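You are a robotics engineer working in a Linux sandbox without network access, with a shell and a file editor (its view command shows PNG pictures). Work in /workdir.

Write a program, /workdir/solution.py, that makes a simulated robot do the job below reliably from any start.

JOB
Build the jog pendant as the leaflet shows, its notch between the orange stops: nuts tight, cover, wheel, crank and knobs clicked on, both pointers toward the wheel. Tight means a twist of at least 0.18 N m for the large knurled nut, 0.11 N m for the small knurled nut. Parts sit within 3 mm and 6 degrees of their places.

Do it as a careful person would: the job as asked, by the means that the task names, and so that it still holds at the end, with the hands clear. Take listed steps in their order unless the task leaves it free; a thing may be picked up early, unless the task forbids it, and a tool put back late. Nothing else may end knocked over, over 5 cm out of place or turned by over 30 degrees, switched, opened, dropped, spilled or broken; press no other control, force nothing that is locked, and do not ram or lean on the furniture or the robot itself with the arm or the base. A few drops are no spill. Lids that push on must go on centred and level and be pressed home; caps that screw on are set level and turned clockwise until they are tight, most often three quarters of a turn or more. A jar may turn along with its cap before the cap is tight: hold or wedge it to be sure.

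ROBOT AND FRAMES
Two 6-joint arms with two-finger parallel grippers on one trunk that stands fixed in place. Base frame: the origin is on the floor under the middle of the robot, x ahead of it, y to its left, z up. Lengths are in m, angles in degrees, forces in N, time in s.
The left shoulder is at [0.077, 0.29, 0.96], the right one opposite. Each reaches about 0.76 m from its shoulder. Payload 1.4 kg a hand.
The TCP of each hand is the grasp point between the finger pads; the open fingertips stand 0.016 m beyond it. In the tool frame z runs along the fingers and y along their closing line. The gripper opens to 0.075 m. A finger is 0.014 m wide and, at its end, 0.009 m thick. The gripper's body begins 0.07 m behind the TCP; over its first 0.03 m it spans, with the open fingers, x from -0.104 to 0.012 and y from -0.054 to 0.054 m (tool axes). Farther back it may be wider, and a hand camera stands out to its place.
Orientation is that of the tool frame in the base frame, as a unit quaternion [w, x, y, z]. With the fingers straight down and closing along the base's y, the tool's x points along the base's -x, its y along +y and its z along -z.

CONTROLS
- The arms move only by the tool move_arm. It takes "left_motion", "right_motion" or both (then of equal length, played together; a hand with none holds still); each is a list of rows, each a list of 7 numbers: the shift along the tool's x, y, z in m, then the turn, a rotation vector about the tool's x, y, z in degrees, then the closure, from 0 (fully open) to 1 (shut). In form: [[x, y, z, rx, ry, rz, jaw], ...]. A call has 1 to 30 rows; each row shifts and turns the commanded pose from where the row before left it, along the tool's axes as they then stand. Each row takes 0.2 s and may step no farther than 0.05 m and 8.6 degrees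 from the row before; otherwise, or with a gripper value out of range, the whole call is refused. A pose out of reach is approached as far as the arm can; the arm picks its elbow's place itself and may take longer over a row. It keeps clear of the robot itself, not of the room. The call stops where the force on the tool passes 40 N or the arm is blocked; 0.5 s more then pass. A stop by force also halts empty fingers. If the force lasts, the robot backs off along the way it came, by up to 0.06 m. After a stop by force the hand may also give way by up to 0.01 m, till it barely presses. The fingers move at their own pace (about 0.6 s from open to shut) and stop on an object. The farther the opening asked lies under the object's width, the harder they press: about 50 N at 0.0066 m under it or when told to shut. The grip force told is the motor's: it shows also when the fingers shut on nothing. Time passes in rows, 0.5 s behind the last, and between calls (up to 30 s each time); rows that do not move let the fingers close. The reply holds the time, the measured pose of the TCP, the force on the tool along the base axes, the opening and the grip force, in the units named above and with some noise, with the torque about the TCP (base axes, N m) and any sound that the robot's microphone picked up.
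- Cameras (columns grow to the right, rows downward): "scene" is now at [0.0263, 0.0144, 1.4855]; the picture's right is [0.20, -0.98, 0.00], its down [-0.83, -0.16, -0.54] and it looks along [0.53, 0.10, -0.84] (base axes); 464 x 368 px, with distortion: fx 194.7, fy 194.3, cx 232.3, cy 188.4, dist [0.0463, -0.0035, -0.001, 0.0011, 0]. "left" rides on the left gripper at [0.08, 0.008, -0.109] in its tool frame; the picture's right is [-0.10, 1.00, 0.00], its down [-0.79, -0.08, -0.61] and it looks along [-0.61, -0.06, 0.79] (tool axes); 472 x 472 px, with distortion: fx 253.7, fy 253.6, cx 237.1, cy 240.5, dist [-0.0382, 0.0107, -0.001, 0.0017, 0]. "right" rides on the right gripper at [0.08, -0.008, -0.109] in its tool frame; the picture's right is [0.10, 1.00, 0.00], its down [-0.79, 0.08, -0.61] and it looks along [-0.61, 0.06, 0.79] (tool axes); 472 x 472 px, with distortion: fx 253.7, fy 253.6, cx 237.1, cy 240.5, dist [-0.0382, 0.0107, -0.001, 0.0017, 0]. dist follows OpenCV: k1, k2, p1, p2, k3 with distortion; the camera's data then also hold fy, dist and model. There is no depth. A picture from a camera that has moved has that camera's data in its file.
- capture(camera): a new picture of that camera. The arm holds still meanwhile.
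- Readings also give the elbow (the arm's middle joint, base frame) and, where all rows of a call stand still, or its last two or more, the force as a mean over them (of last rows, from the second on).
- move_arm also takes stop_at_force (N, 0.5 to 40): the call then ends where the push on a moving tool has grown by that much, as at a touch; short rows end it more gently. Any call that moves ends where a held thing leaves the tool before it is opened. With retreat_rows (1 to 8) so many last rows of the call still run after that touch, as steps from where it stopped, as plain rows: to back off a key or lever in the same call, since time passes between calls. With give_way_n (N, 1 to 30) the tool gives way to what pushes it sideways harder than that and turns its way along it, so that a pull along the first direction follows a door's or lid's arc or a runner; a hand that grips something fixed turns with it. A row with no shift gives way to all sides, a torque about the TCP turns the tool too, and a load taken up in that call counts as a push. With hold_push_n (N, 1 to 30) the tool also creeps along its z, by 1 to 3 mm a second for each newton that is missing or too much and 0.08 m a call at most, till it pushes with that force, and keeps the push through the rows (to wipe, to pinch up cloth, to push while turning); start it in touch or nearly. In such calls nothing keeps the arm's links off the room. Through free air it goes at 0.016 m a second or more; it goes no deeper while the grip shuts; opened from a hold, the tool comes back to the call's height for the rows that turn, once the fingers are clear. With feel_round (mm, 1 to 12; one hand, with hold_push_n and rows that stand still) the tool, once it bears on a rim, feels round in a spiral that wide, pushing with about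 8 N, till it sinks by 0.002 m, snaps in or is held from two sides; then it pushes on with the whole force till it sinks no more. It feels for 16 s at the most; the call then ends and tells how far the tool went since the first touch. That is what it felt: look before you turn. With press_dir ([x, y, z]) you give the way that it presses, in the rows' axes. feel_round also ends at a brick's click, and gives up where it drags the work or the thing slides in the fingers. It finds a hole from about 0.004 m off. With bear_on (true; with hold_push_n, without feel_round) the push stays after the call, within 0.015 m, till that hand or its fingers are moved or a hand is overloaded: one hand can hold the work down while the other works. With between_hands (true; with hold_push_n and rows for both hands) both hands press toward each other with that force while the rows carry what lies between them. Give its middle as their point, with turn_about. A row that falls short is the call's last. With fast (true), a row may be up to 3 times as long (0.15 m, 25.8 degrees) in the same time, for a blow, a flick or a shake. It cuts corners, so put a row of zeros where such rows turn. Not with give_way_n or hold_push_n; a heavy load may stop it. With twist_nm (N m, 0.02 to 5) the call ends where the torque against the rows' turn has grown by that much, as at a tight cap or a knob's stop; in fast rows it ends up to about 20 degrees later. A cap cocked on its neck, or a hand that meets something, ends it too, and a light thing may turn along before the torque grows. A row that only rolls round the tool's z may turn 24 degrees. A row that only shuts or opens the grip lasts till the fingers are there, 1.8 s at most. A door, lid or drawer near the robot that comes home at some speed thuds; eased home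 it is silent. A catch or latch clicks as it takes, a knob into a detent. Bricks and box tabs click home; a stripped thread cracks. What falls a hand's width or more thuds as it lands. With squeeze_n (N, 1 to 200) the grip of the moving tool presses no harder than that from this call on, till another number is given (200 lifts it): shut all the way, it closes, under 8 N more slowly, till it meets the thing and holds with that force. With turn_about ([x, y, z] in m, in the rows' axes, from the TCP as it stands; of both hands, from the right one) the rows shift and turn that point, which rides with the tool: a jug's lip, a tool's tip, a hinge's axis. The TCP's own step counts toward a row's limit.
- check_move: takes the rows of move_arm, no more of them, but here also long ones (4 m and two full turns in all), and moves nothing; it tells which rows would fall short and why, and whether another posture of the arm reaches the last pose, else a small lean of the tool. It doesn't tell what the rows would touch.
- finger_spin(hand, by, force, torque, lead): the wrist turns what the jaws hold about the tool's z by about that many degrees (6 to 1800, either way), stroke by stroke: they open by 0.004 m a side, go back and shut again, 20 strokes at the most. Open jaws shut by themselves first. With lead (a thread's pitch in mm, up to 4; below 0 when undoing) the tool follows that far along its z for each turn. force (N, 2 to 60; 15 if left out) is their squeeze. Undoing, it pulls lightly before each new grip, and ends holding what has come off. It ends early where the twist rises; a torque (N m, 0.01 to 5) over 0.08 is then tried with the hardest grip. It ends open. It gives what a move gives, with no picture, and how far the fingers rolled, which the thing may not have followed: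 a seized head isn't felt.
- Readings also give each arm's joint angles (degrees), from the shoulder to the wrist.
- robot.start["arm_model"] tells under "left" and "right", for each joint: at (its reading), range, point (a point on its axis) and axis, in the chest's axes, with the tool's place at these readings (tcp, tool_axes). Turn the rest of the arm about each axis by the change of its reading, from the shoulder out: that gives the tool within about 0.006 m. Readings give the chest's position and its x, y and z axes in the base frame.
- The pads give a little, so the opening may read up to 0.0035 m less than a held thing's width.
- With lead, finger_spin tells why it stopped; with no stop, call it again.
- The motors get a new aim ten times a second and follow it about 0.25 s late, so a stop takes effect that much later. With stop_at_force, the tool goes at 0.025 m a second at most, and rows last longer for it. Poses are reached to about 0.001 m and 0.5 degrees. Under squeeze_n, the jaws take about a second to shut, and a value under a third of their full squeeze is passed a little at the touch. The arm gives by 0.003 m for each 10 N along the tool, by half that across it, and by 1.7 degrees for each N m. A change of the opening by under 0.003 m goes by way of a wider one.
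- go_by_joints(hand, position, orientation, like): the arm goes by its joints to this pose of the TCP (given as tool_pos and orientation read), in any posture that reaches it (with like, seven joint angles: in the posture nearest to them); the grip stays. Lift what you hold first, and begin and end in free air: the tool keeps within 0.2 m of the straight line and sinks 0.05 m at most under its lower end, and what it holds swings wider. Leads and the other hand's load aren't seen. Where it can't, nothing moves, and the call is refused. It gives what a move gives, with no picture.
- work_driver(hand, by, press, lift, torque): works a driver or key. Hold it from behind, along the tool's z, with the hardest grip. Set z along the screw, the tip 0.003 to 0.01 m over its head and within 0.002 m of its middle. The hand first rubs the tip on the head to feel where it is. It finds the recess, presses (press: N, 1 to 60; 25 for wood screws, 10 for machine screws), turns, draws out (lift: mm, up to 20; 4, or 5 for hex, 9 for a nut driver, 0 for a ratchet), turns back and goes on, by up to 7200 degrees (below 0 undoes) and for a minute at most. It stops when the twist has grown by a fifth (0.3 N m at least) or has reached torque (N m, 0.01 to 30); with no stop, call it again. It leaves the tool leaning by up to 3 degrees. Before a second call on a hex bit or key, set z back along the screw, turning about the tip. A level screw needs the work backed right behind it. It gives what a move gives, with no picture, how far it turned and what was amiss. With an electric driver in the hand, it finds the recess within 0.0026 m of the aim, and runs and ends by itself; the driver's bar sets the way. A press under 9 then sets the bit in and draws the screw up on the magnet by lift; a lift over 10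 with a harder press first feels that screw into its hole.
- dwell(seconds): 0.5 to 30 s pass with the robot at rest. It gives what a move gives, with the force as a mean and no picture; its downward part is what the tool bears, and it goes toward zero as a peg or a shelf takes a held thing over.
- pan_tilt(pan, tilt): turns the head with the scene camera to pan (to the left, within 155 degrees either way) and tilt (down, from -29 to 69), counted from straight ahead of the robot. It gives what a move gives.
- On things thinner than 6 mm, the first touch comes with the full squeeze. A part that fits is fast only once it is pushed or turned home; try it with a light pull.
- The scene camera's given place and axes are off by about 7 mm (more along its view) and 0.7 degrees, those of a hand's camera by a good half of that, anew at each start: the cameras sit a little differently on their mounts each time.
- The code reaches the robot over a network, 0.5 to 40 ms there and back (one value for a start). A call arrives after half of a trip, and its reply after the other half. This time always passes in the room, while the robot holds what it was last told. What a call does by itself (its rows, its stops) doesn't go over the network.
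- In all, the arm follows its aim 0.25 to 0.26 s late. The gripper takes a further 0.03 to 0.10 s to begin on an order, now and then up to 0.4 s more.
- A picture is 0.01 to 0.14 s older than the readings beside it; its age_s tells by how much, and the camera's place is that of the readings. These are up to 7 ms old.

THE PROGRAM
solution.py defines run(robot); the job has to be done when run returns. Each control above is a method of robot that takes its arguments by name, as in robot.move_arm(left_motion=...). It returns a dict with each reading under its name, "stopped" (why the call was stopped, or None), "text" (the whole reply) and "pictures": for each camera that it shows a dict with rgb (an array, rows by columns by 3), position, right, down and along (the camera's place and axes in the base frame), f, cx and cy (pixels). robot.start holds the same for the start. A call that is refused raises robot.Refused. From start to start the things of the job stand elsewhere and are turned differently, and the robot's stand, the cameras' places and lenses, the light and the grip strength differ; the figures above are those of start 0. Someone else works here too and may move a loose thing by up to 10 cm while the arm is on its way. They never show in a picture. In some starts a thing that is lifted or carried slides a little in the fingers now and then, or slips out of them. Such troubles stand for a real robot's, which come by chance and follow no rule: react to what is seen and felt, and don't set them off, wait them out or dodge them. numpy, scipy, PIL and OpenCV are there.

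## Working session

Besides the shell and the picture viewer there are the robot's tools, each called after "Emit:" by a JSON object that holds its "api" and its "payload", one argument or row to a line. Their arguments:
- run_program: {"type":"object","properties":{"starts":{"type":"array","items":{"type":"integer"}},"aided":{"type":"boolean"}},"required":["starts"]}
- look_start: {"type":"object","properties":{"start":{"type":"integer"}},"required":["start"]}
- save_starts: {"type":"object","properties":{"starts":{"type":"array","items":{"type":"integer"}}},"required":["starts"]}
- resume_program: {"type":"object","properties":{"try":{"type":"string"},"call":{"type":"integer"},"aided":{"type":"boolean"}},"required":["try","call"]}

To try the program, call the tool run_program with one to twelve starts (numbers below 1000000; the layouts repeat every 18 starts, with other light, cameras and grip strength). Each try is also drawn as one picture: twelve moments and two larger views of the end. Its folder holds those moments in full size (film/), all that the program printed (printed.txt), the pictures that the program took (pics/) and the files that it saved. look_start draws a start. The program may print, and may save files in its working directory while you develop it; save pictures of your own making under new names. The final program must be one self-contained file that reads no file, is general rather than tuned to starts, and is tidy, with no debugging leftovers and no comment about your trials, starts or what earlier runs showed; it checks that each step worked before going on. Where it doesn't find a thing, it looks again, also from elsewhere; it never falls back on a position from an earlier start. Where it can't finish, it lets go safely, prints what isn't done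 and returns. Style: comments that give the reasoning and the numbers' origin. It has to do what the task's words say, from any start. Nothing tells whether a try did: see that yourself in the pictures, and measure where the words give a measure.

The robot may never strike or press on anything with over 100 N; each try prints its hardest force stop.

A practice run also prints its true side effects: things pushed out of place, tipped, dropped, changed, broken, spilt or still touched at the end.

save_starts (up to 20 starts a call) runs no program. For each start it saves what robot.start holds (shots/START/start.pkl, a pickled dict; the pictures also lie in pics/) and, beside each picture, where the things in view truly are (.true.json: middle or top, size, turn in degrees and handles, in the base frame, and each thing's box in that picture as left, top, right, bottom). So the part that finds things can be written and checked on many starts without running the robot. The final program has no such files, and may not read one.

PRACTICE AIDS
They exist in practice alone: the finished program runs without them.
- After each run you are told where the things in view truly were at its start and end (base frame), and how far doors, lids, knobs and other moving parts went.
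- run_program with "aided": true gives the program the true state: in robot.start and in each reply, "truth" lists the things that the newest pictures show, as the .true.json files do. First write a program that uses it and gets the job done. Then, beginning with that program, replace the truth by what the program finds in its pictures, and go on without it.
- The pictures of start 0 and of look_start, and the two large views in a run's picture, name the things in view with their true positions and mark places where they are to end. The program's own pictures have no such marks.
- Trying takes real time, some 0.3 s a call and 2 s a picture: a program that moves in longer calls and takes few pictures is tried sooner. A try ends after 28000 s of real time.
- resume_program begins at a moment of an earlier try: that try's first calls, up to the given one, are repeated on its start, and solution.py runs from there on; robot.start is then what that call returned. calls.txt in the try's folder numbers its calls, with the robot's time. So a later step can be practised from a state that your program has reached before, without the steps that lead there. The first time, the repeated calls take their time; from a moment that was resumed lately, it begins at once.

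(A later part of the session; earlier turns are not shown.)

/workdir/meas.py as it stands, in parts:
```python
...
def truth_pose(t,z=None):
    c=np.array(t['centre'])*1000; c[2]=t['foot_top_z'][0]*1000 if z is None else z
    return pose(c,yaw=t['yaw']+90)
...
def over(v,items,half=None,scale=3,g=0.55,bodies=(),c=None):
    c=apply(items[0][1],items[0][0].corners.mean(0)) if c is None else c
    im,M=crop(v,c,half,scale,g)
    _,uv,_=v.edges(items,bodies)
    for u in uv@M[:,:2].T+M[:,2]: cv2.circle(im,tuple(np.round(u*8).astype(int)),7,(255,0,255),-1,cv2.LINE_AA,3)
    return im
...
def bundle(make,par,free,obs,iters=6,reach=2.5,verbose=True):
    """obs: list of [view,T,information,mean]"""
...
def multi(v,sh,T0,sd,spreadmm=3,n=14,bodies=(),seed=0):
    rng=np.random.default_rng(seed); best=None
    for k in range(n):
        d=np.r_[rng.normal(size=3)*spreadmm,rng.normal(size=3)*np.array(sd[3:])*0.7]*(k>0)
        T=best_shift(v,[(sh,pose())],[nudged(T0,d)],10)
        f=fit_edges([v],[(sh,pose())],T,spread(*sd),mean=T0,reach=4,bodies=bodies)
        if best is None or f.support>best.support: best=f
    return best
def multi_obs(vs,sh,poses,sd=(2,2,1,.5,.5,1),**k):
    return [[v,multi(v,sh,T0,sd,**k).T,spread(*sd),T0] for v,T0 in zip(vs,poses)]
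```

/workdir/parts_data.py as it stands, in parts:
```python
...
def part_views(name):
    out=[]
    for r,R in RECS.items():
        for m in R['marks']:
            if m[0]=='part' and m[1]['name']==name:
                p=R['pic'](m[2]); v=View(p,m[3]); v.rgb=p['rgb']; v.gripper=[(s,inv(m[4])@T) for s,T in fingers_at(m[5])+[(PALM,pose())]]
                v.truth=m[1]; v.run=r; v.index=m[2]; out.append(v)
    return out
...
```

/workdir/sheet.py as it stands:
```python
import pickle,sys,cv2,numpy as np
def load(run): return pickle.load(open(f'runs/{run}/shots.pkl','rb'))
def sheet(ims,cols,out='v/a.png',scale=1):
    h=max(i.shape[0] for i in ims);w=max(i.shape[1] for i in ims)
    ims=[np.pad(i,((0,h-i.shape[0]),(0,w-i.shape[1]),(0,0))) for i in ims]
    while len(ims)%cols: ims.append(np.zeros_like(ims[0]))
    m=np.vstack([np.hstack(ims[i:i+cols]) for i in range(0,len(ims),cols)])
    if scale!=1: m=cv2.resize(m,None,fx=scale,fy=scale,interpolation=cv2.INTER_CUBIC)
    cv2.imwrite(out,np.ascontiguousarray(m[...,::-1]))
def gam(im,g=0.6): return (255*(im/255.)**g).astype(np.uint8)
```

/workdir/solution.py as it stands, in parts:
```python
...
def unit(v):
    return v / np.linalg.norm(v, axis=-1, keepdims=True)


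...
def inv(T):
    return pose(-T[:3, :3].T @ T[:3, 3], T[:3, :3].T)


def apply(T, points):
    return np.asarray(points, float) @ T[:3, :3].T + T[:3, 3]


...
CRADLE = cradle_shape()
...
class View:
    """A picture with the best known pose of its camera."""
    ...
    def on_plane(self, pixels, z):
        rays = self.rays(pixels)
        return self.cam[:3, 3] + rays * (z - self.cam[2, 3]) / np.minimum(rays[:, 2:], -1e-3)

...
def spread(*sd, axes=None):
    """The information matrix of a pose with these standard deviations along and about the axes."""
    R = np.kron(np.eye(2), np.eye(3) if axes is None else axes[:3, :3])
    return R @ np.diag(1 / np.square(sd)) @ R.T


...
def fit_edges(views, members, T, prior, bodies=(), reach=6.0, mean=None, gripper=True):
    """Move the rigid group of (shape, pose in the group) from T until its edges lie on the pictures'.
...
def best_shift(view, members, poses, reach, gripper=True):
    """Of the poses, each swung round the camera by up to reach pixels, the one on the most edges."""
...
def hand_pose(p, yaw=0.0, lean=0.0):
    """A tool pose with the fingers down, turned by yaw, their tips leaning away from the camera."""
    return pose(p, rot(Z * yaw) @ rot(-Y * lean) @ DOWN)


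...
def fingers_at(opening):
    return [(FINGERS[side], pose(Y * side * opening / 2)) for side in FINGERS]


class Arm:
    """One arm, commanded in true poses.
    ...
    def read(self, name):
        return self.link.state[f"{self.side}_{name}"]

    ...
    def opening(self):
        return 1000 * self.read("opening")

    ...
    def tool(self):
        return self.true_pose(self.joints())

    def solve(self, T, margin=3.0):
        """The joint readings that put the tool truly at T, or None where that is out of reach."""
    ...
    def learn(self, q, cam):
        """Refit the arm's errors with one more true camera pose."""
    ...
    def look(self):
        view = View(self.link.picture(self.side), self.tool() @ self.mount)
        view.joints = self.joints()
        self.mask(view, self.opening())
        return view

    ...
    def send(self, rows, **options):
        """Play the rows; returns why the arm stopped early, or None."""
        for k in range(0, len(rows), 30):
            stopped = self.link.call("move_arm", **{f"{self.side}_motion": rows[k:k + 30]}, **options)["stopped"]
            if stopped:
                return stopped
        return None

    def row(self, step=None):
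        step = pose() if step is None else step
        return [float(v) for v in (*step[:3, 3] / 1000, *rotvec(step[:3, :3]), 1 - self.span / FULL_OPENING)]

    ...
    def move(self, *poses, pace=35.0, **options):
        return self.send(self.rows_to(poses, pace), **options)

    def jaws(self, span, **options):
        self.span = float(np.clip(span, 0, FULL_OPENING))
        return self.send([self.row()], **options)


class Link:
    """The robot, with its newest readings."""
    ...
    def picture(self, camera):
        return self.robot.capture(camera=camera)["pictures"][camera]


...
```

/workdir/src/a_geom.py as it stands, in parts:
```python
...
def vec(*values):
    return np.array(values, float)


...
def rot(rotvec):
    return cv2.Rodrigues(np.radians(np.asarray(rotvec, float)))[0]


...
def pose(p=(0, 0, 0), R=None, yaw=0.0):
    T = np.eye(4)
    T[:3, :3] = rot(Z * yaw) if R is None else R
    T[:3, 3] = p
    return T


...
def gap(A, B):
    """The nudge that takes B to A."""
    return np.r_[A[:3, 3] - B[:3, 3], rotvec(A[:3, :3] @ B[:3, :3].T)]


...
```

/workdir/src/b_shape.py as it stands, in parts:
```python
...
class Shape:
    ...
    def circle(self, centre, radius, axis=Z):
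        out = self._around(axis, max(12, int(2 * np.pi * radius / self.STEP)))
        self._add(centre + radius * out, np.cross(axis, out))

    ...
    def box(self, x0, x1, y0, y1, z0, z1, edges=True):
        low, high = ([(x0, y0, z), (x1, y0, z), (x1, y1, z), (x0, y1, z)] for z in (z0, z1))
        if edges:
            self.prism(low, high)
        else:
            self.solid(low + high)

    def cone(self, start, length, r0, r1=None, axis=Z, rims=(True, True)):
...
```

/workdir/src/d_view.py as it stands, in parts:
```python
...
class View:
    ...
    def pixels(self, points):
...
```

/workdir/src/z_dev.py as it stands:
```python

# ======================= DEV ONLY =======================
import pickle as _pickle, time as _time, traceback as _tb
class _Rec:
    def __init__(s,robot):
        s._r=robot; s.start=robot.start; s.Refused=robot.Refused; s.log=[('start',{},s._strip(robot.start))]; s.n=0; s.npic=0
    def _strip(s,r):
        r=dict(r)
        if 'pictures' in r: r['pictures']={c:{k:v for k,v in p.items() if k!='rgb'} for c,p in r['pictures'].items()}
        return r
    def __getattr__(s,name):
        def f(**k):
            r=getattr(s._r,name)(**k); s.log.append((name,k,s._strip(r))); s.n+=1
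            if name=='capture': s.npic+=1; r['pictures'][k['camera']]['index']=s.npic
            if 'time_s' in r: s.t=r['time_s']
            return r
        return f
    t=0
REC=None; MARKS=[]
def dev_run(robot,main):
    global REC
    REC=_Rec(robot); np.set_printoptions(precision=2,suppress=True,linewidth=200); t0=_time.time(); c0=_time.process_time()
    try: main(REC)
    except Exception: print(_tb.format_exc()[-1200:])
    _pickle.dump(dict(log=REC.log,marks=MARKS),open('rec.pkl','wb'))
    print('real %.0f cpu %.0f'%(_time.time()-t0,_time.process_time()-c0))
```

View /workdir/v/a.png

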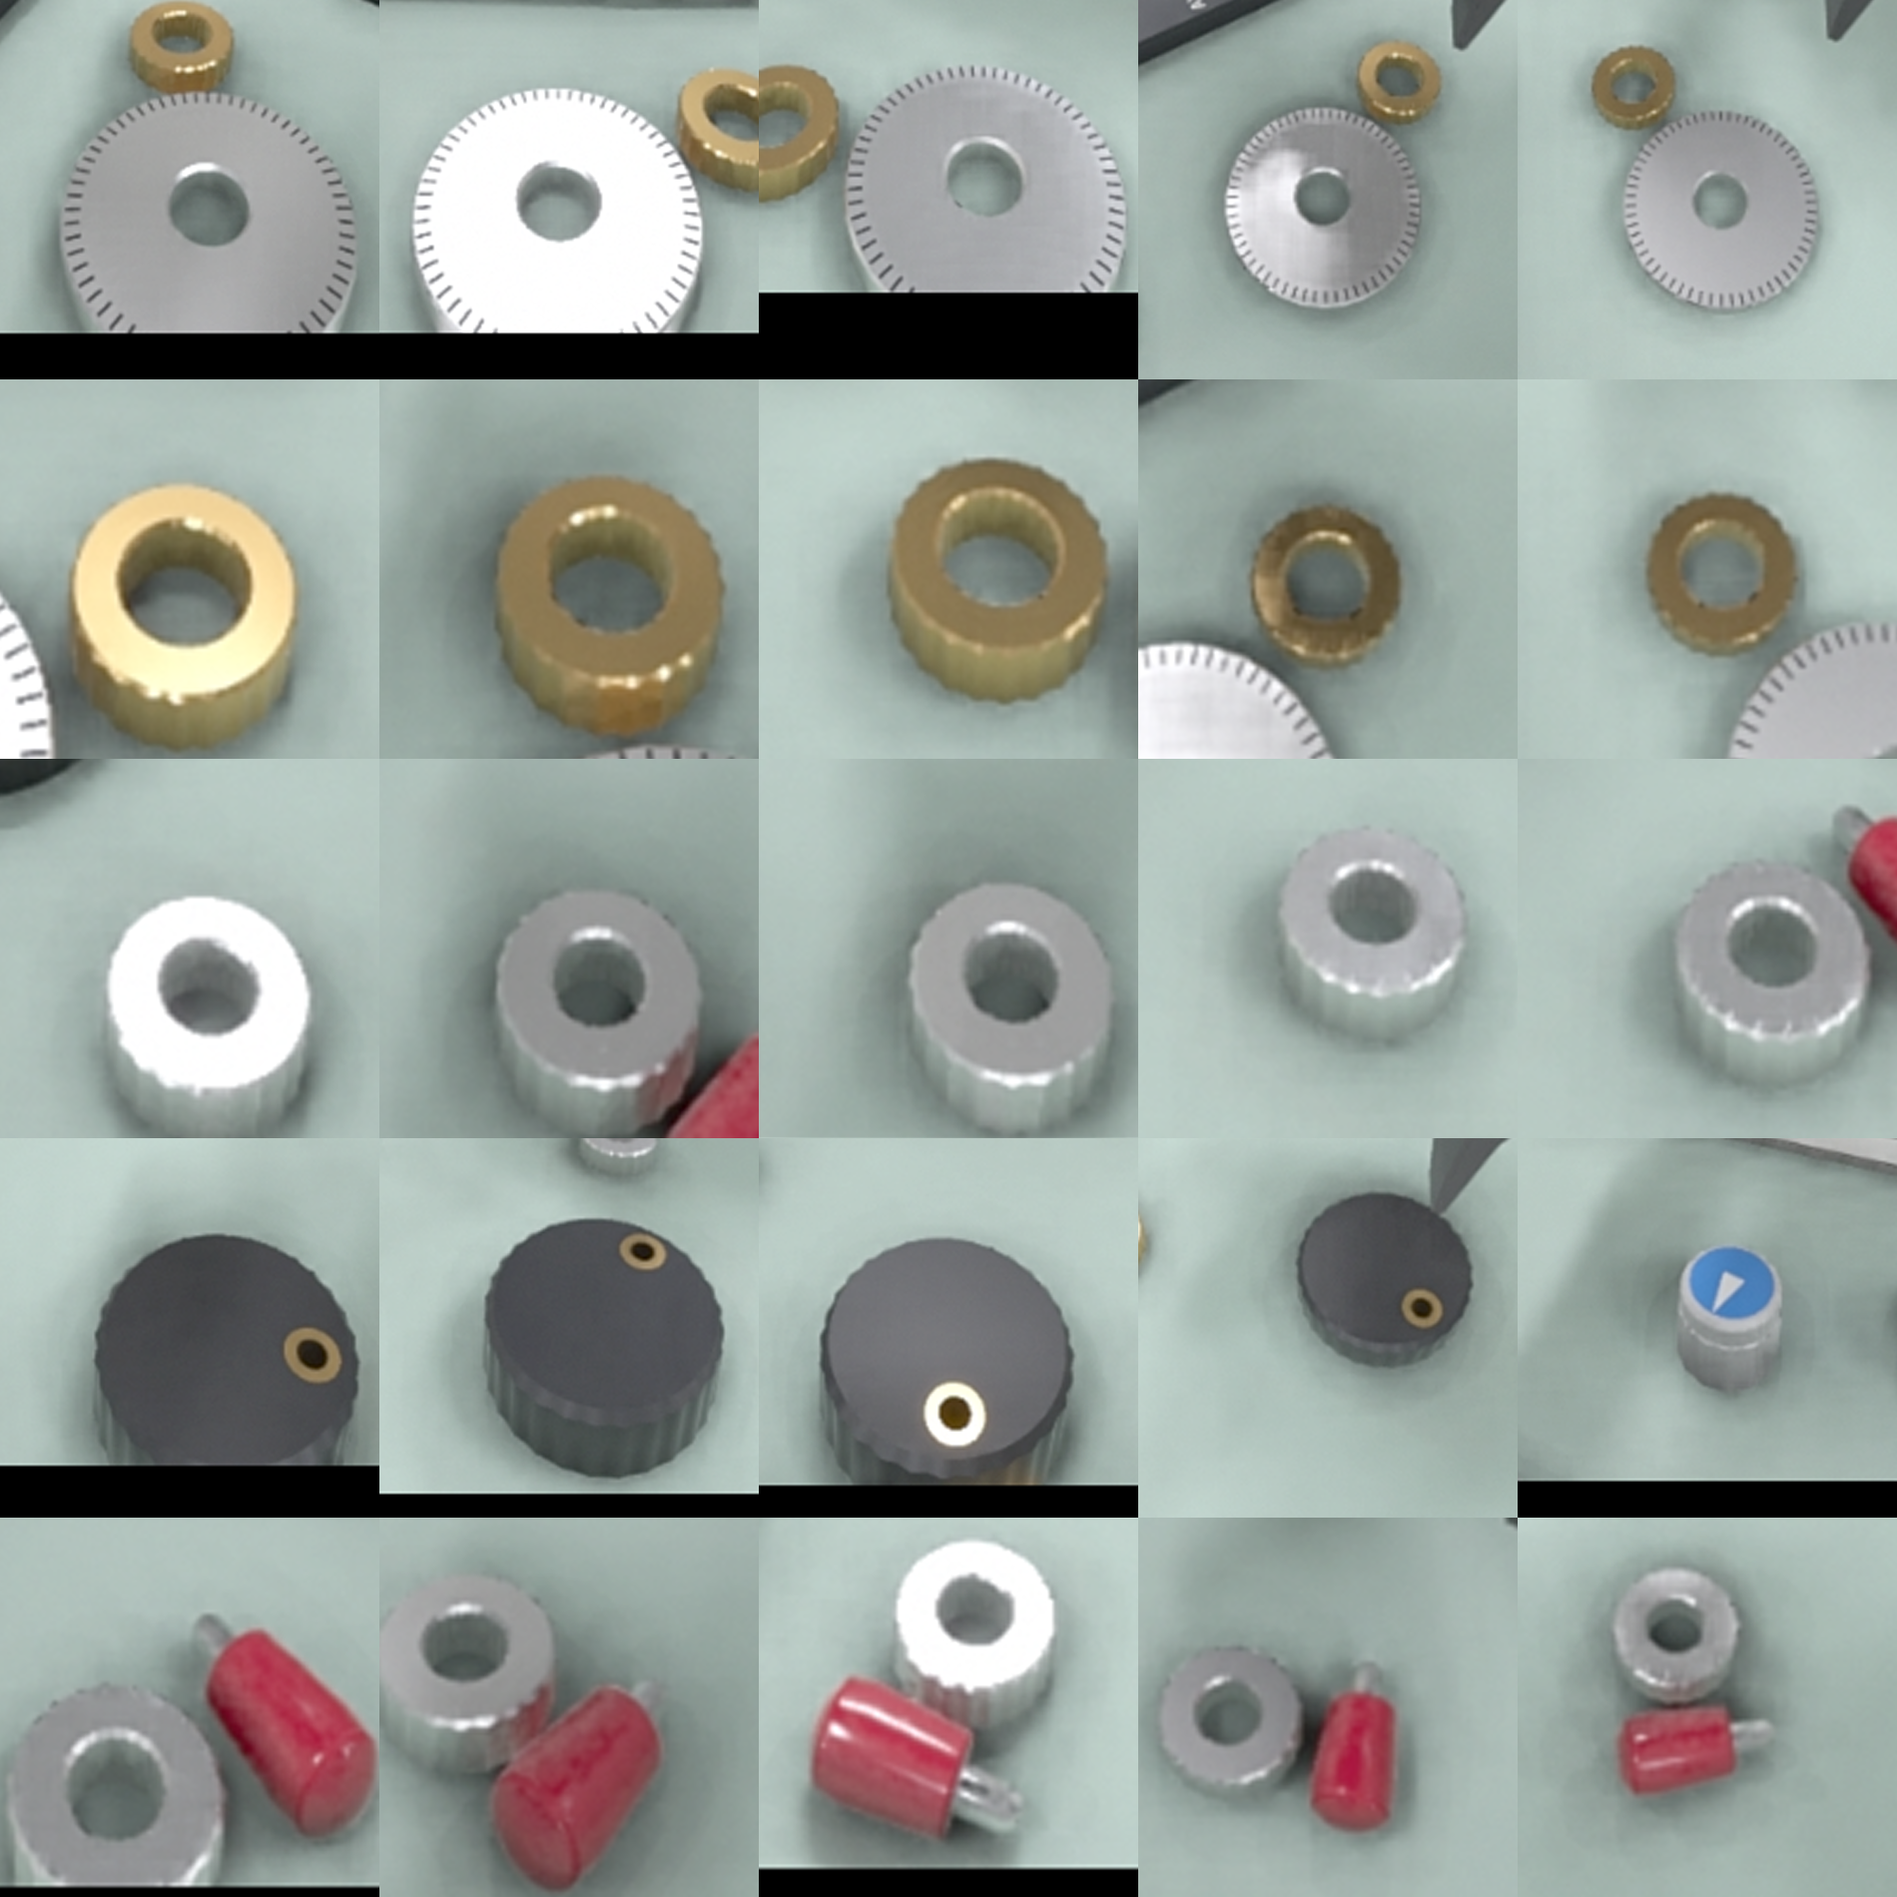

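View /workdir/v/b.png

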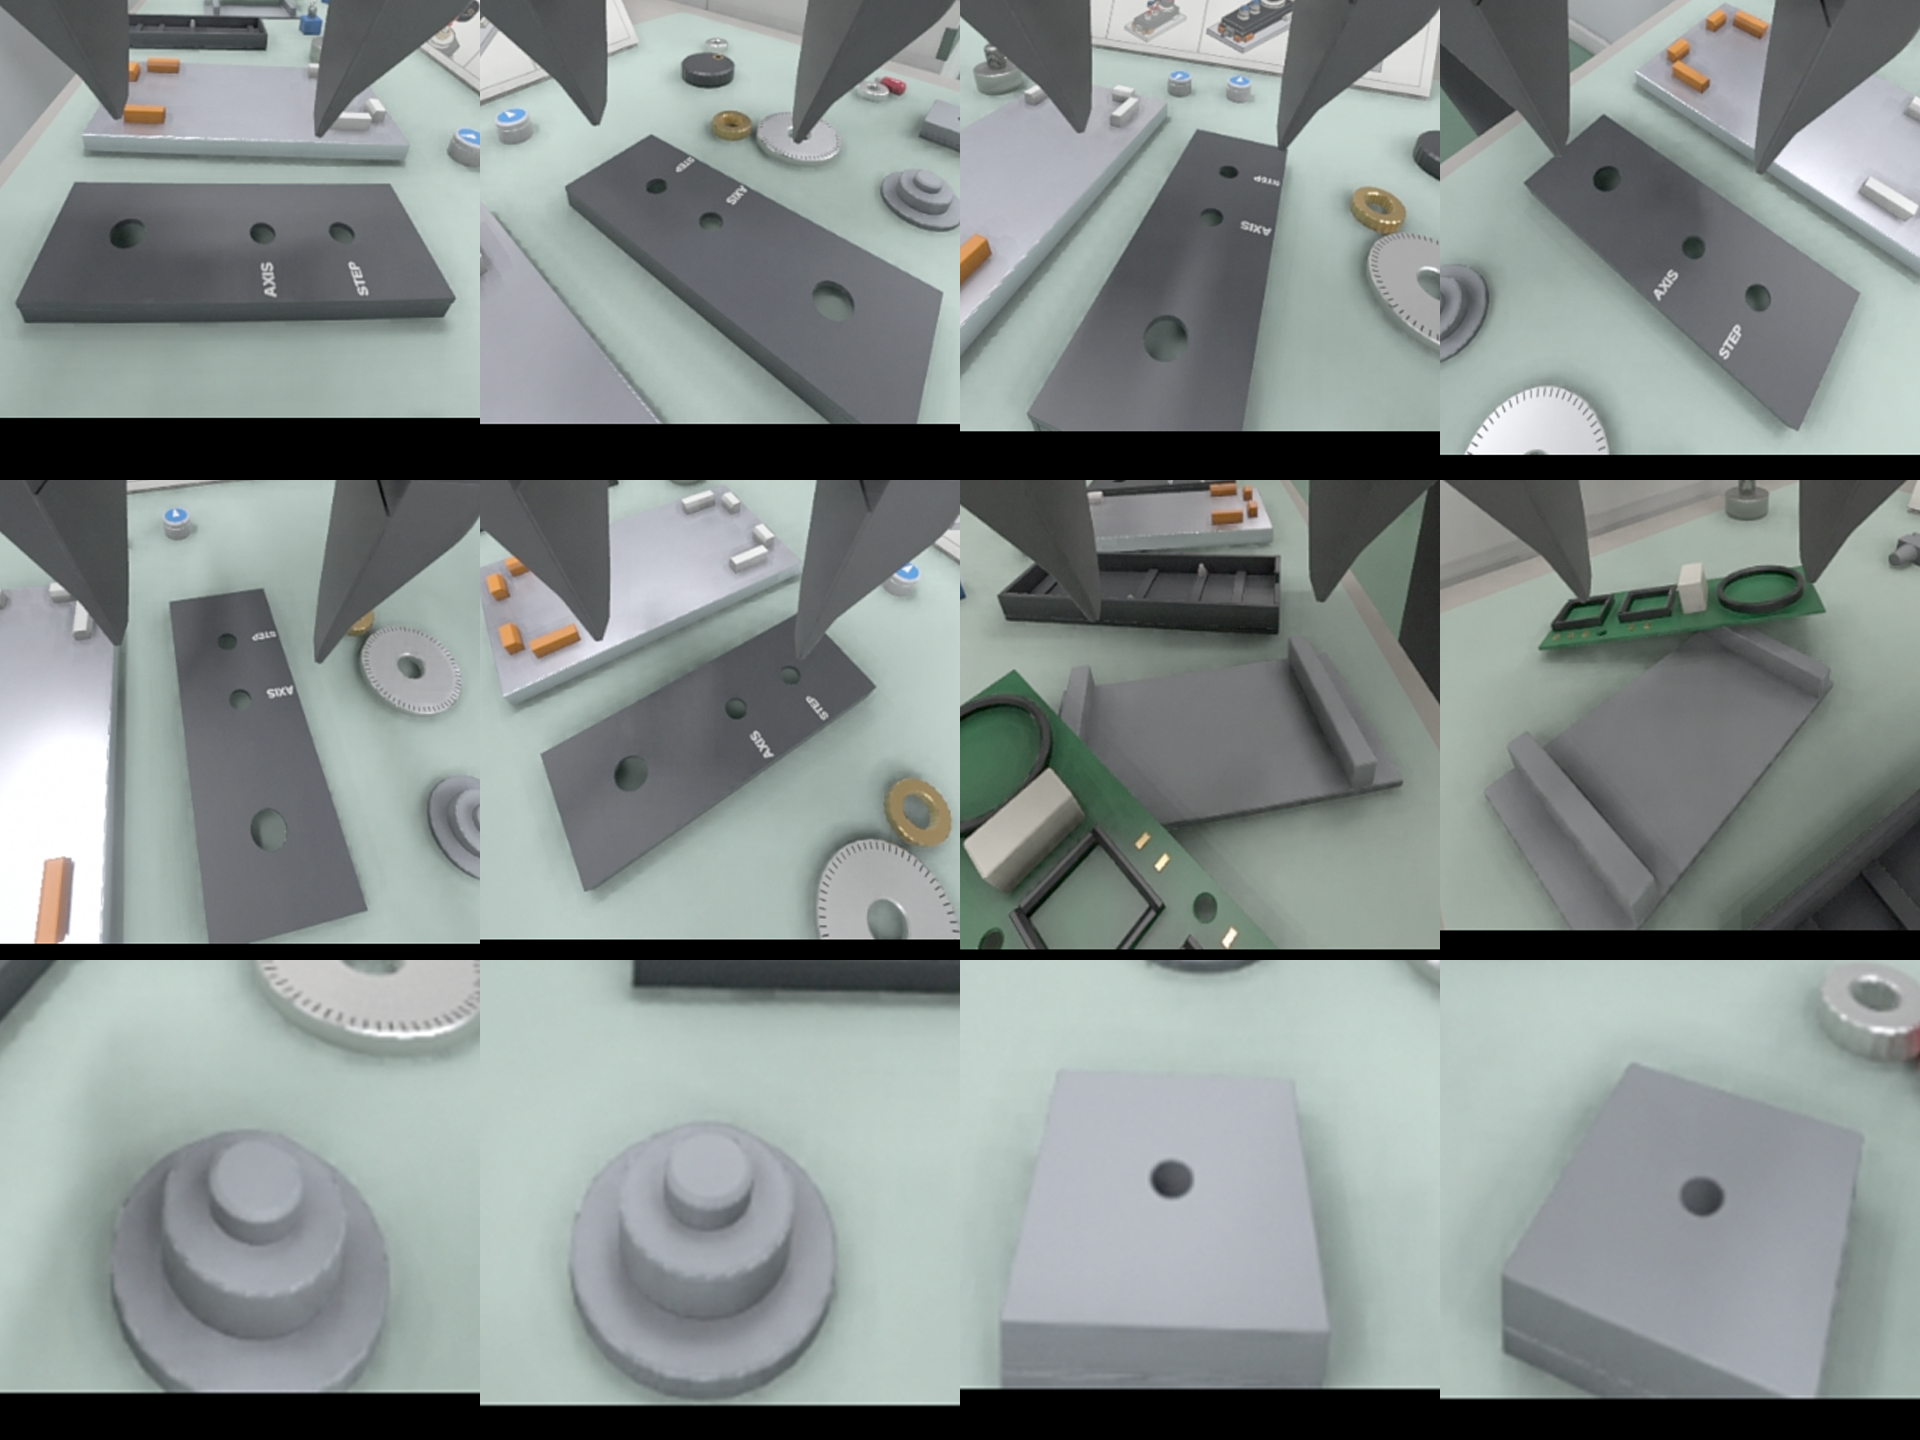

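```bash
cd /workdir; cat > m_right.py <<'EOF'
from meas import *
def near(vs,m=215):
    return [v for v in vs if (np.abs(v.pixels(np.array(v.truth['centre'])[None]*1000)[0]-236)<m).all()]
def mk_ring(p):
    s=Shape(); s.cone((0,0,p['z0']),p['h']-p['z0'],p['r']); s.circle(vec(0,0,p['h']),p['hr']); return s
def mk_wheel(p):
    s=Shape(); s.cone((0,0,p['z0']),p['h']-p['z0'],p['r'],rims=(True,False)); s.cone((0,0,p['h']),p['top']-p['h'],p['r'],p['tr'],rims=(True,True))
    s.circle(vec(0,-p['e'],p['top']),p['er']); s.circle(vec(0,-p['e'],p['top']),p['hr']); return s
def mk_cover(p):
    s=Shape(); s.box(-p['L'],p['L'],-p['W'],p['W'],p['z0'],p['h'])
    for x,r in((p['a'],p['r']),(p['b'],p['r']),(p['c'],p['R'])): s.circle(vec(x,0,p['h']),r)
    return s
def mk_crank(p):
    s=Shape(); s.cone((0,0,0),p['t'],p['tr'],p['pr'],rims=(True,False)); s.cone((0,0,p['t']),p['pl']-p['t'],p['pr'],rims=(False,False))
    s.cone((0,0,p['pl']),p['h']-p['pl'],p['r0'],p['r1'],rims=(True,False)); s.cone((0,0,p['h']),p['top']-p['h'],p['r1'],p['r2'],rims=(False,True)); return s
def mk_block(p):
    s=Shape(); s.box(-p['a'],p['a'],-p['a'],p['a'],p['z0'],p['h']); s.circle(vec(0,0,p['h']),p['hr']); return s
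def mk_peg(p):
    s=Shape(); s.cone((0,0,0),p['h0'],p['r0']); s.cone((0,0,p['h0']),p['h1']-p['h0'],p['r1']); s.cone((0,0,p['h1']),p['h2']-p['h1'],p['r2']); return s
def mk_rest(p):
    s=Shape(); s.box(-p['L'],p['L'],-p['W'],p['W'],0,p['h'])
    for e in(-1,1): s.box(e*p['x']-p['t'],e*p['x']+p['t'],-p['w'],p['w'],p['h'],p['top'])
    return s
if __name__=='__main__':
    ims=[]
    for name,mk,par,free,half in (('scale ring',mk_ring,dict(z0=.3,h=5.7,r=27.4,hr=7.5),'hr h',90),
        ('large knurled nut',mk_ring,dict(z0=.3,h=7.7,r=12.5,hr=7.2),'hr r h',50),
        ('small knurled nut',mk_ring,dict(z0=.3,h=7.7,r=11,hr=5.2),'hr r h',50),
        ('hand wheel',mk_wheel,dict(z0=.3,h=12.5,r=22.8,top=14,tr=21.5,e=15.5,er=5,hr=2.7),'h top tr e er hr',90),
        ('front cover',mk_cover,dict(L=77.9,W=28.85,z0=.3,h=12.7,a=-44,b=-10,c=46,r=5.5,R=7.5),'W h a b c r R',160),
        ('crank handle',mk_crank,dict(t=1.5,tr=1.2,pr=2.4,pl=8,h=25,r0=5,r1=6.5,top=27,r2=4.5),'t tr pr pl h r0 r1 r2',50),
        ('crank block',mk_block,dict(a=19.9,z0=.3,h=13.7,hr=2.8),'h hr',90),
        ('ring peg',mk_peg,dict(h0=3,r0=20,h1=11,r1=12,h2=17,r2=6),'h0 h1 r1 h2 r2',90),
        ('board rest',mk_rest,dict(L=60,W=33,h=2,x=48,t=4,w=31,top=16),'h x t w top',150)):
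        vs=near(part_views(name)); poses=[truth_pose(v.truth,740) for v in vs]; sd=(4,4,1.5,.7,.7,2)
        if name=='crank handle':
            poses=[]
            for v in vs:
                c=np.array(v.truth['centre'])*1000
                cand=[pose(c,rot(Z*a)@rot(Y*86))@pose((0,0,-13.5)) for a in range(0,360,15)]
                poses.append(cand)
            fs=[[multi(v,mk(par),T,(4,4,1.5,5,5,5),n=1) for T in cand] for v,cand in zip(vs,poses)]
            k=np.argmax(np.sum([[f.support for f in F] for F in fs],0)); print(k*15); poses=[c[k] for c in poses]; sd=(4,4,1.5,4,4,4)
        obs=multi_obs(vs,mk(par),poses,sd=sd,n=8)
        for _ in range(4): par=bundle(mk,par,free.split(),obs,reach=4 if _<2 else 2,verbose=_==3)
        print(name,[gap(o[1],o[3])[:3].round(1).tolist() for o in obs[:5]])
        sh=mk(par); obs.sort(key=lambda o:np.linalg.norm(o[0].cam[:3,3]-o[1][:3,3]))
        ims+=[over(o[0],[(sh,o[1])],half,190/half,0.7) for o in (obs[1],obs[-1])]
    sheet(ims,5)
EOF
python3 m_right.py
```

```text
rms,w [0.34 0.67] hr=7.57(0.03) h=0.21(0.05)
scale ring [[-3.1, -7.5, 1.5], [-1.2, -4.3, 2.2], [-2.0, -0.2, 0.7], [-2.0, -3.7, -0.7], [-1.5, -0.2, -0.3]]
rms,w [0.41 0.67] hr=7.68(0.04) r=12.55(0.04) h=8.39(0.08)
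large knurled nut [[-4.2, -4.0, -0.4], [-2.1, -5.6, 1.0], [-0.9, -3.5, -1.7], [-1.1, -2.0, 0.6], [-1.6, -2.0, -0.4]]
rms,w [0.47 0.59] hr=5.27(0.03) r=11.14(0.50) h=7.50(0.08)
small knurled nut [[-7.3, -2.5, 0.9], [-5.8, -5.3, 1.0], [-3.5, -5.1, -1.5], [-5.5, -2.7, 0.4], [-5.0, -2.6, -1.2]]
rms,w [0.43 0.56] h=11.60(0.10) top=13.27(0.10) tr=21.40(0.03) e=14.91(0.04) er=4.80(0.04) hr=2.58(0.04)
hand wheel [[-4.0, -5.2, 0.2], [-2.4, -7.4, -0.3], [-0.8, -5.1, 0.0], [13.0, 2.7, -0.3]]
rms,w [0.22 0.71] W=28.97(0.02) h=12.48(0.07) a=-44.07(0.07) b=-10.03(0.07) c=46.02(0.05) r=5.30(0.03) R=7.32(0.50)
front cover [[-3.6, -1.4, -0.5], [-1.1, -2.4, 0.4], [-1.0, -0.9, -0.8], [-1.7, -1.5, -0.8], [-1.4, -0.8, -0.6]]
165
rms,w [0.38 0.65] t=2.29(0.21) tr=-0.01(0.07) pr=2.15(0.05) pl=10.59(0.07) h=24.34(0.34) r0=5.29(0.05) r1=6.14(0.05) r2=5.73(0.06)
crank handle [[-6.2, -8.2, -0.5], [-4.6, -6.7, 0.3], [-1.6, -9.3, 0.2], [-5.1, -5.1, -1.1], [-3.4, -6.0, 0.4]]
rms,w [0.22 0.68] h=13.90(0.11) hr=3.03(0.04)
crank block [[-6.6, -4.6, -0.3], [-4.3, -4.3, 0.4], [-4.6, -1.5, -1.0], [-5.5, -2.8, -2.1], [-4.8, -3.0, -0.7]]
rms,w [0.34 0.65] h0=3.48(0.08) h1=11.33(0.09) r1=12.80(0.02) h2=15.53(0.10) r2=6.25(0.03)
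ring peg [[-4.8, -3.8, 0.1], [-3.0, -2.8, 0.6], [-2.1, -1.4, -0.2], [-4.2, -2.4, -1.9], [-2.8, -1.4, -0.5]]
rms,w [0.44 0.51] h=3.02(0.04) x=47.69(0.01) t=3.78(0.01) w=32.97(0.02) top=15.44(0.05)
board rest [[-0.9, -0.9, -1.6], [-1.1, -0.4, 1.3], [2.0, 1.2, -1.3], [1.9, -0.7, -1.7], [-0.1, -0.0, 0.4]]
```

View /workdir/v/a.png

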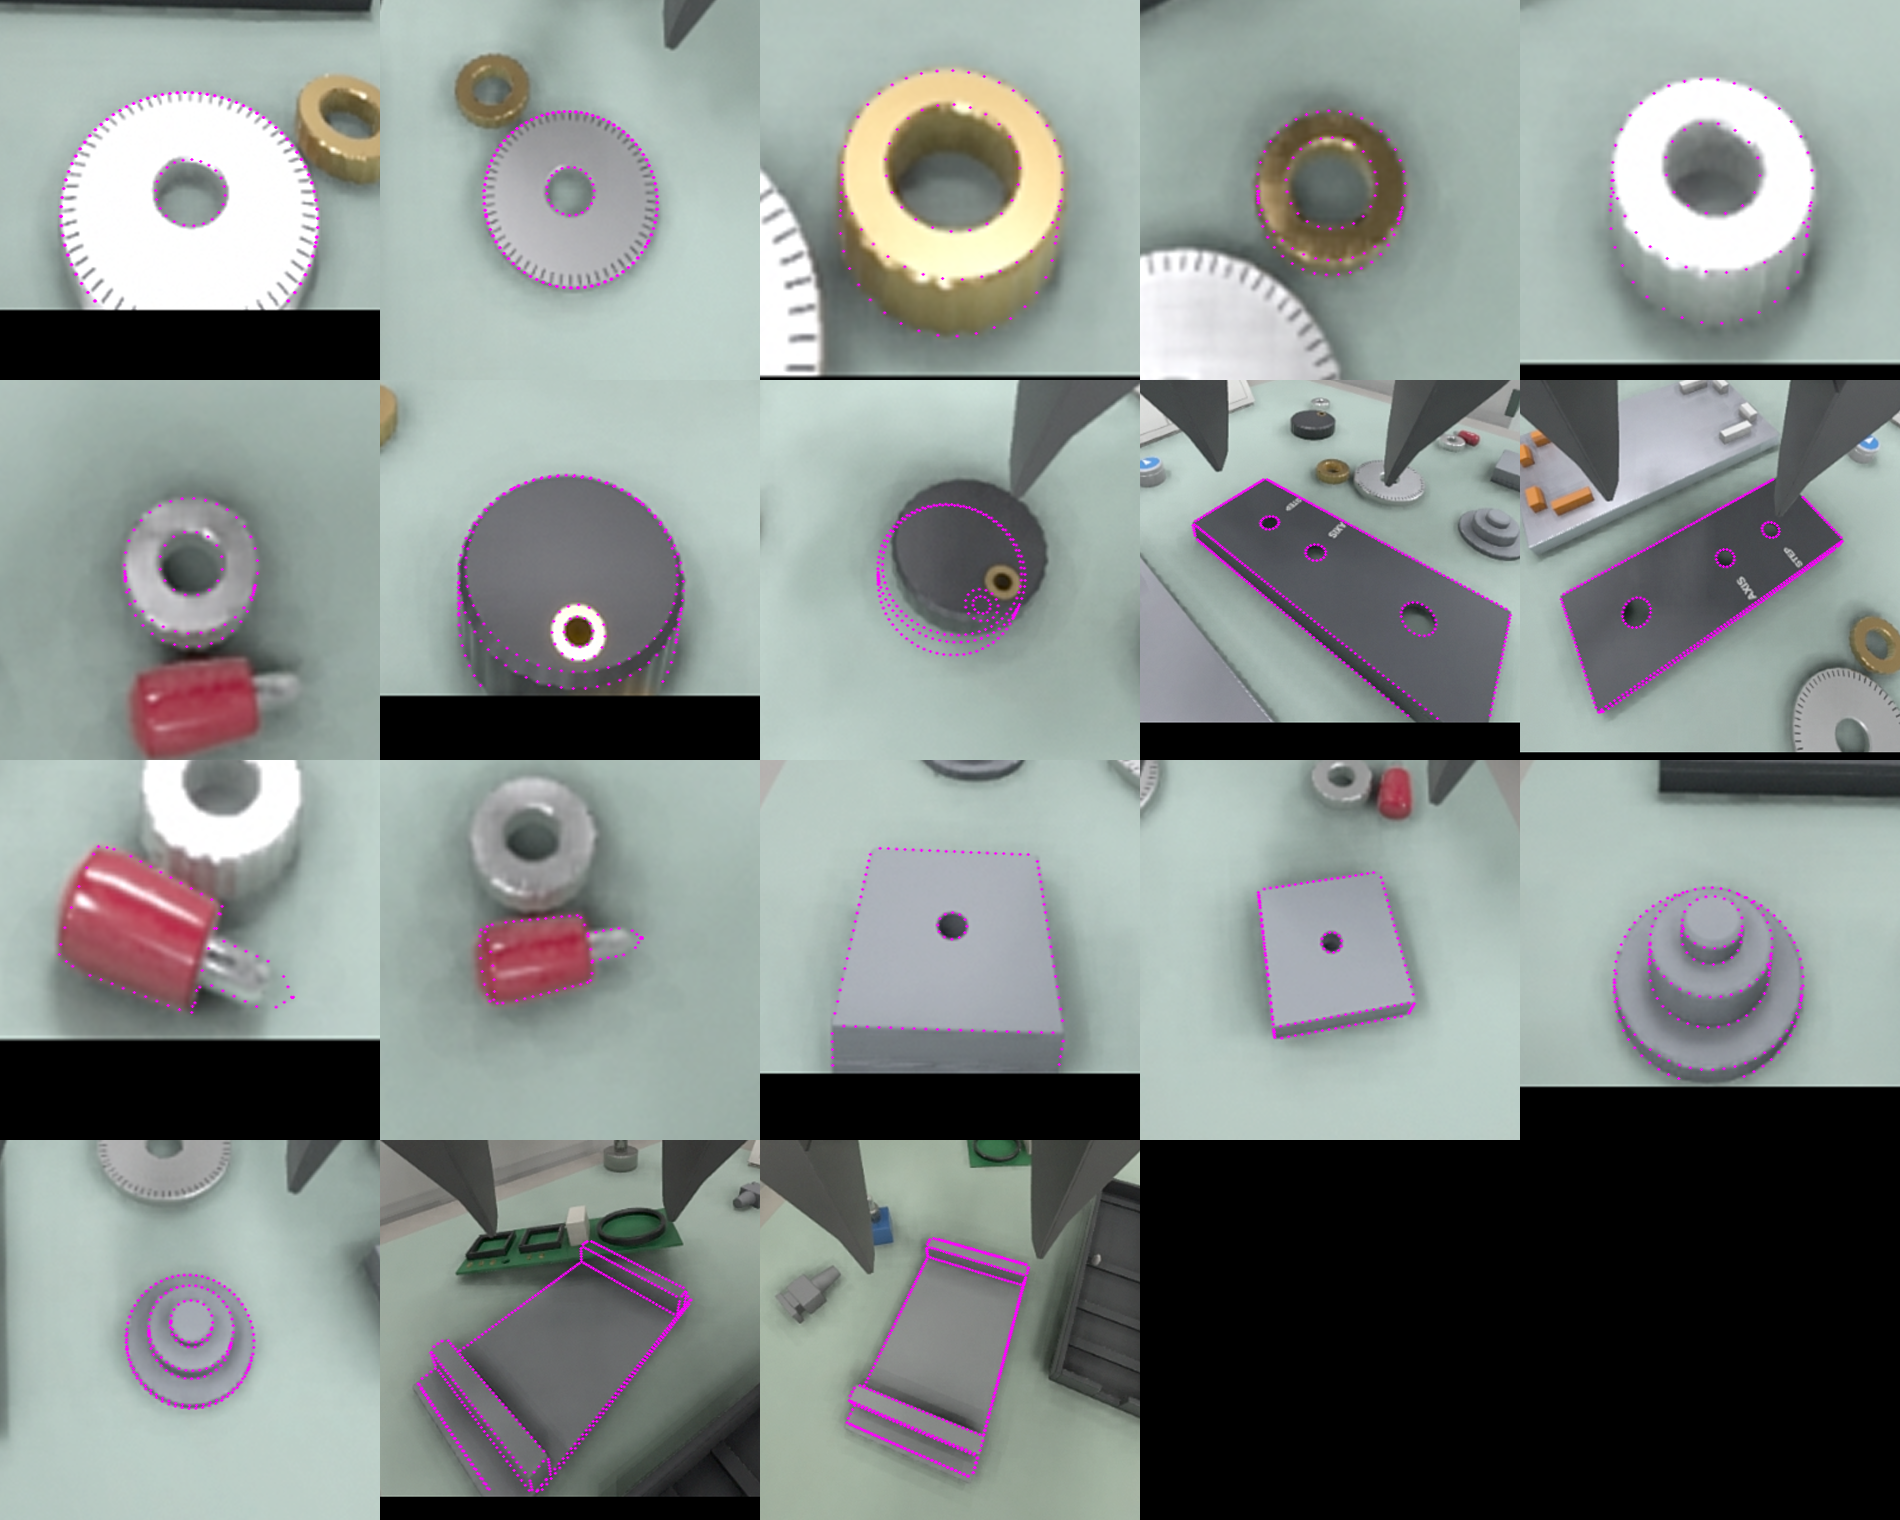

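```bash
cd /workdir
cat > t.py <<'EOF'
from sheet import *
import json
S=load('006_start1')
print(type(S),len(S)); print(S[0].keys() if isinstance(S[0],dict) else [type(x) for x in S[0]])
for i,s in enumerate(S):
    print(i,s.get('tag'),end='; ')
EOF
python3 t.py
```

```text
<class 'dict'> 3Traceback (most recent call last):
  File "/workdir/t.py", line 4, in <module>
    print(type(S),len(S)); print(S[0].keys() if isinstance(S[0],dict) else [type(x) for x in S[0]])
                                                           ~^^^
KeyError: 0
```

```bash
cd /workdir; cat > t.py <<'EOF'
from sheet import *
S=load('006_start1')
for k,v in S.items(): print(k,type(v),len(v))
sh=S['shots'] if 'shots' in S else None
print(sh[0].keys() if sh else '')
print([(i,s['tag']) for i,s in enumerate(sh)])
EOF
python3 t.py | cut -c1-1500
```

```text
shots <class 'list'> 44
arm_model <class 'dict'> 2
chest <class 'list'> 3
dict_keys(['tag', 'hand', 'pic', 'read', 'truth'])
[(0, ''), (1, 'back shell'), (2, 'back shell'), (3, 'back shell'), (4, 'back shell'), (5, 'circuit board'), (6, 'circuit board'), (7, 'circuit board'), (8, 'circuit board'), (9, 'round encoder'), (10, 'round encoder'), (11, 'rotary switch'), (12, 'rotary switch'), (13, 'rotary switch'), (14, 'rotary switch'), (15, 'rotary switch'), (16, 'cable gland'), (17, 'cable gland'), (18, 'scale ring'), (19, 'scale ring'), (20, 'scale ring'), (21, 'front cover'), (22, 'front cover'), (23, 'front cover'), (24, 'front cover'), (25, 'large knurled nut'), (26, 'large knurled nut'), (27, 'hand wheel'), (28, 'hand wheel'), (29, 'crank handle'), (30, 'crank handle'), (31, 'crank handle'), (32, 'small knurled nut'), (33, 'small knurled nut'), (34, 'small knurled nut'), (35, 'small knurled nut'), (36, 'small knurled nut'), (37, 'small knurled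 nut'), (38, 'selector knob'), (39, 'selector knob'), (40, 'selector knob'), (41, 'crank block'), (42, 'crank block'), (43, 'crank block')]
```

```bash
cd /workdir; cat > t_survey.py <<'EOF'
def truths(link,r):
    for t in r.get('truth',[]):
        if 'yaw' in t: TR[(t['name'],tuple(np.round(t['centre'],2)))]=t
TR={}
def main(robot):
    link=Link(robot); arms={h:Arm(link,h) for h in('left','right')}
    truths(link,robot.start)
    def pic(camera):
        r=robot.capture(camera=camera); truths(link,r); return r['pictures'][camera]
    link.picture=pic
    park=lambda h:hand_pose([230,300 if h=='left' else -340,950])
    for h,a in arms.items(): a.move(park(h))
    pic('scene'); MARKS.append(('scene',REC.npic))
    for h,a in arms.items():
        v=a.look(); MARKS.append(('park',REC.npic,v.cam,a.mount,a.opening(),h))
    pan,tilt=robot.start['head pan, tilt']
    cr=[t for t in TR.values() if t['name']=='assembly cradle']
    if cr: CR=vec(*cr[0]['centre'][:2],.74)*1000
    else:
        sv=View(robot.start['pictures']['scene']); p=sv.on_plane([sv.centre],740)[0]; print('no cradle',pan,tilt,p)
        im=sv.image; o=(im[...,0]>1.35*im[...,1])&(im[...,1]>1.2*im[...,2])
        best=None
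        sv=View(link.picture('scene'))
        for x in(400,450):
            for y in(30,80,130,180):
                f=fit_edges([sv],[(CRADLE,pose())],pose((x,y,740)),spread(6,6,4,1,1,1),reach=4)
                if best is None or f.support>best[0]: best=(f.support,vec(x,y,740))
        CR=best[1]
    C=pose(CR); print(CR); MARKS.append(('C',C))
    for h,a in arms.items():
        sg=1 if h=='left' else -1
        a.move(hand_pose(C[:3,3]+[-90,sg*100,150]))
        for op in(75,40):
            a.jaws(op); v=a.look(); tool=a.tool()
            T0=best_shift(v,fingers_at(a.opening()),[tool],14,gripper=False)
            f=fit_edges([v],fingers_at(a.opening()),pose(T0[:3,3],tool[:3,:3]),spread(4,4,4,.25,.25,.25),mean=tool,reach=8,gripper=False)
            a.mount=inv(f.T)@v.cam
        a.jaws(75)
        def sight(v,tag):
            T0=C
            if len(a.sightings)<2:
                e=v.cam[:3,3]; ax=unit(C[:3,3]-e)
                T0=best_shift(v,[(CRADLE,pose())],[pose(e-rot(ax*k)@e+ax*dd,rot(ax*k))@C for k in range(-9,10,3) for dd in(-8,0,8)],40)
            f=fit_edges([v],[(CRADLE,pose())],T0,spread(20,20,20,5,5,5),reach=10)
            cam=C@inv(f.T)@v.cam
            MARKS.append((tag,REC.npic,v.cam,a.mount,a.opening(),h,v.joints,cam,f.support,f.count,f.information))
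            return cam,f
        for d,yaw,lean in [((-40,0,150),0,0),((30,0,110),0,0),((0,0,110),-sg*70,0),((0,0,120),sg*50,5),((70,0,100),0,0),((0,sg*90,150),-sg*30,0),((-20,-sg*30,90),-sg*20,20),((50,0,140),-sg*110,0)]:
            for l in(lean,lean+15,lean+30):
                G=hand_pose(C[:3,3]+d,yaw if l==lean else -sg*45,l)
                if a.solve(G) is not None: break
            else: continue
            a.move(G); v=a.look(); cam,f=sight(v,'cal')
            if f.support>.45: a.learn(v.joints,cam)
        if h=='left':
            a.move(hand_pose(C[:3,3]+[20,0,70])); a.jaws(20)
            a.move(hand_pose(C[:3,3]+[20,0,45]))
            out=[]
            for k in range(2):
                if k==0: a.move(hand_pose(C[:3,3]+[20,0,20]),pace=3,stop_at_force=8)
                else: a.send([a.row()]*8,hold_push_n=8,bear_on=True)
                v=a.look(); cam,f=sight(v,'touch')
                out.append((apply(cam@inv(a.mount),[0,0,16])[2]-754,apply(a.tool(),[0,0,16])[2]-754,a.read('contact_force')[2]))
            print('touch',np.round(out,1).tolist(),a.mount[:3,3])
            a.move(hand_pose(C[:3,3]+[20,0,110])); a.jaws(75)
        def vantage(c,dist,yaws,leans,up=20):
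            for lean in leans:
                for yaw in yaws:
                    R=hand_pose([0,0,0],yaw,lean)[:3,:3]
                    G=pose(c-dist*R@rot(-Y*(37-up))@Z-R@a.mount[:3,3],R)
                    if G[2,3]>CR[2]+85 and a.solve(G) is not None: return G
        for x,y in((-60,100),(-60,270),(130,270),(130,100)):
            c=C[:3,3]+[x,sg*y,0]; nat=np.degrees(np.arctan2(*(c-a.pivots[0])[1::-1]))
            G=vantage(c,290,(nat*.5,nat),(0,10,20,30,40))
            if G is None: print('no vantage',h,x,y); continue
            a.move(G); v=a.look(); sight(v,'survey')
        for t in list(TR.values()):
            c=np.array(t['centre'])*1000
            if t['name'] not in('selector knob','crank handle','scale ring','large knurled nut','circuit board') or (h=='left')!=(c[1]>CR[1]-40 or t['name']=='circuit board'): continue
            nat=np.degrees(np.arctan2(*(c-a.pivots[0])[1::-1]))
            for az in(-35,35):
                G=vantage(c,205 if max(t['size'])>.05 else 190,(nat+az,nat+az/2),(0,10,20,30),up=14)
                if G is None: continue
                a.move(G); v=a.look(); MARKS.append(('part',t,REC.npic,v.cam,a.mount,a.opening(),h))
        now=a.tool(); a.move(park(h))
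    MARKS.append(('truth',list(TR.values())))
def run(robot): dev_run(robot,main)
EOF
(cat src/[a-e]_*.py src/z_dev.py; cat t_survey.py) > solution.py
```

```text
(no output)
```

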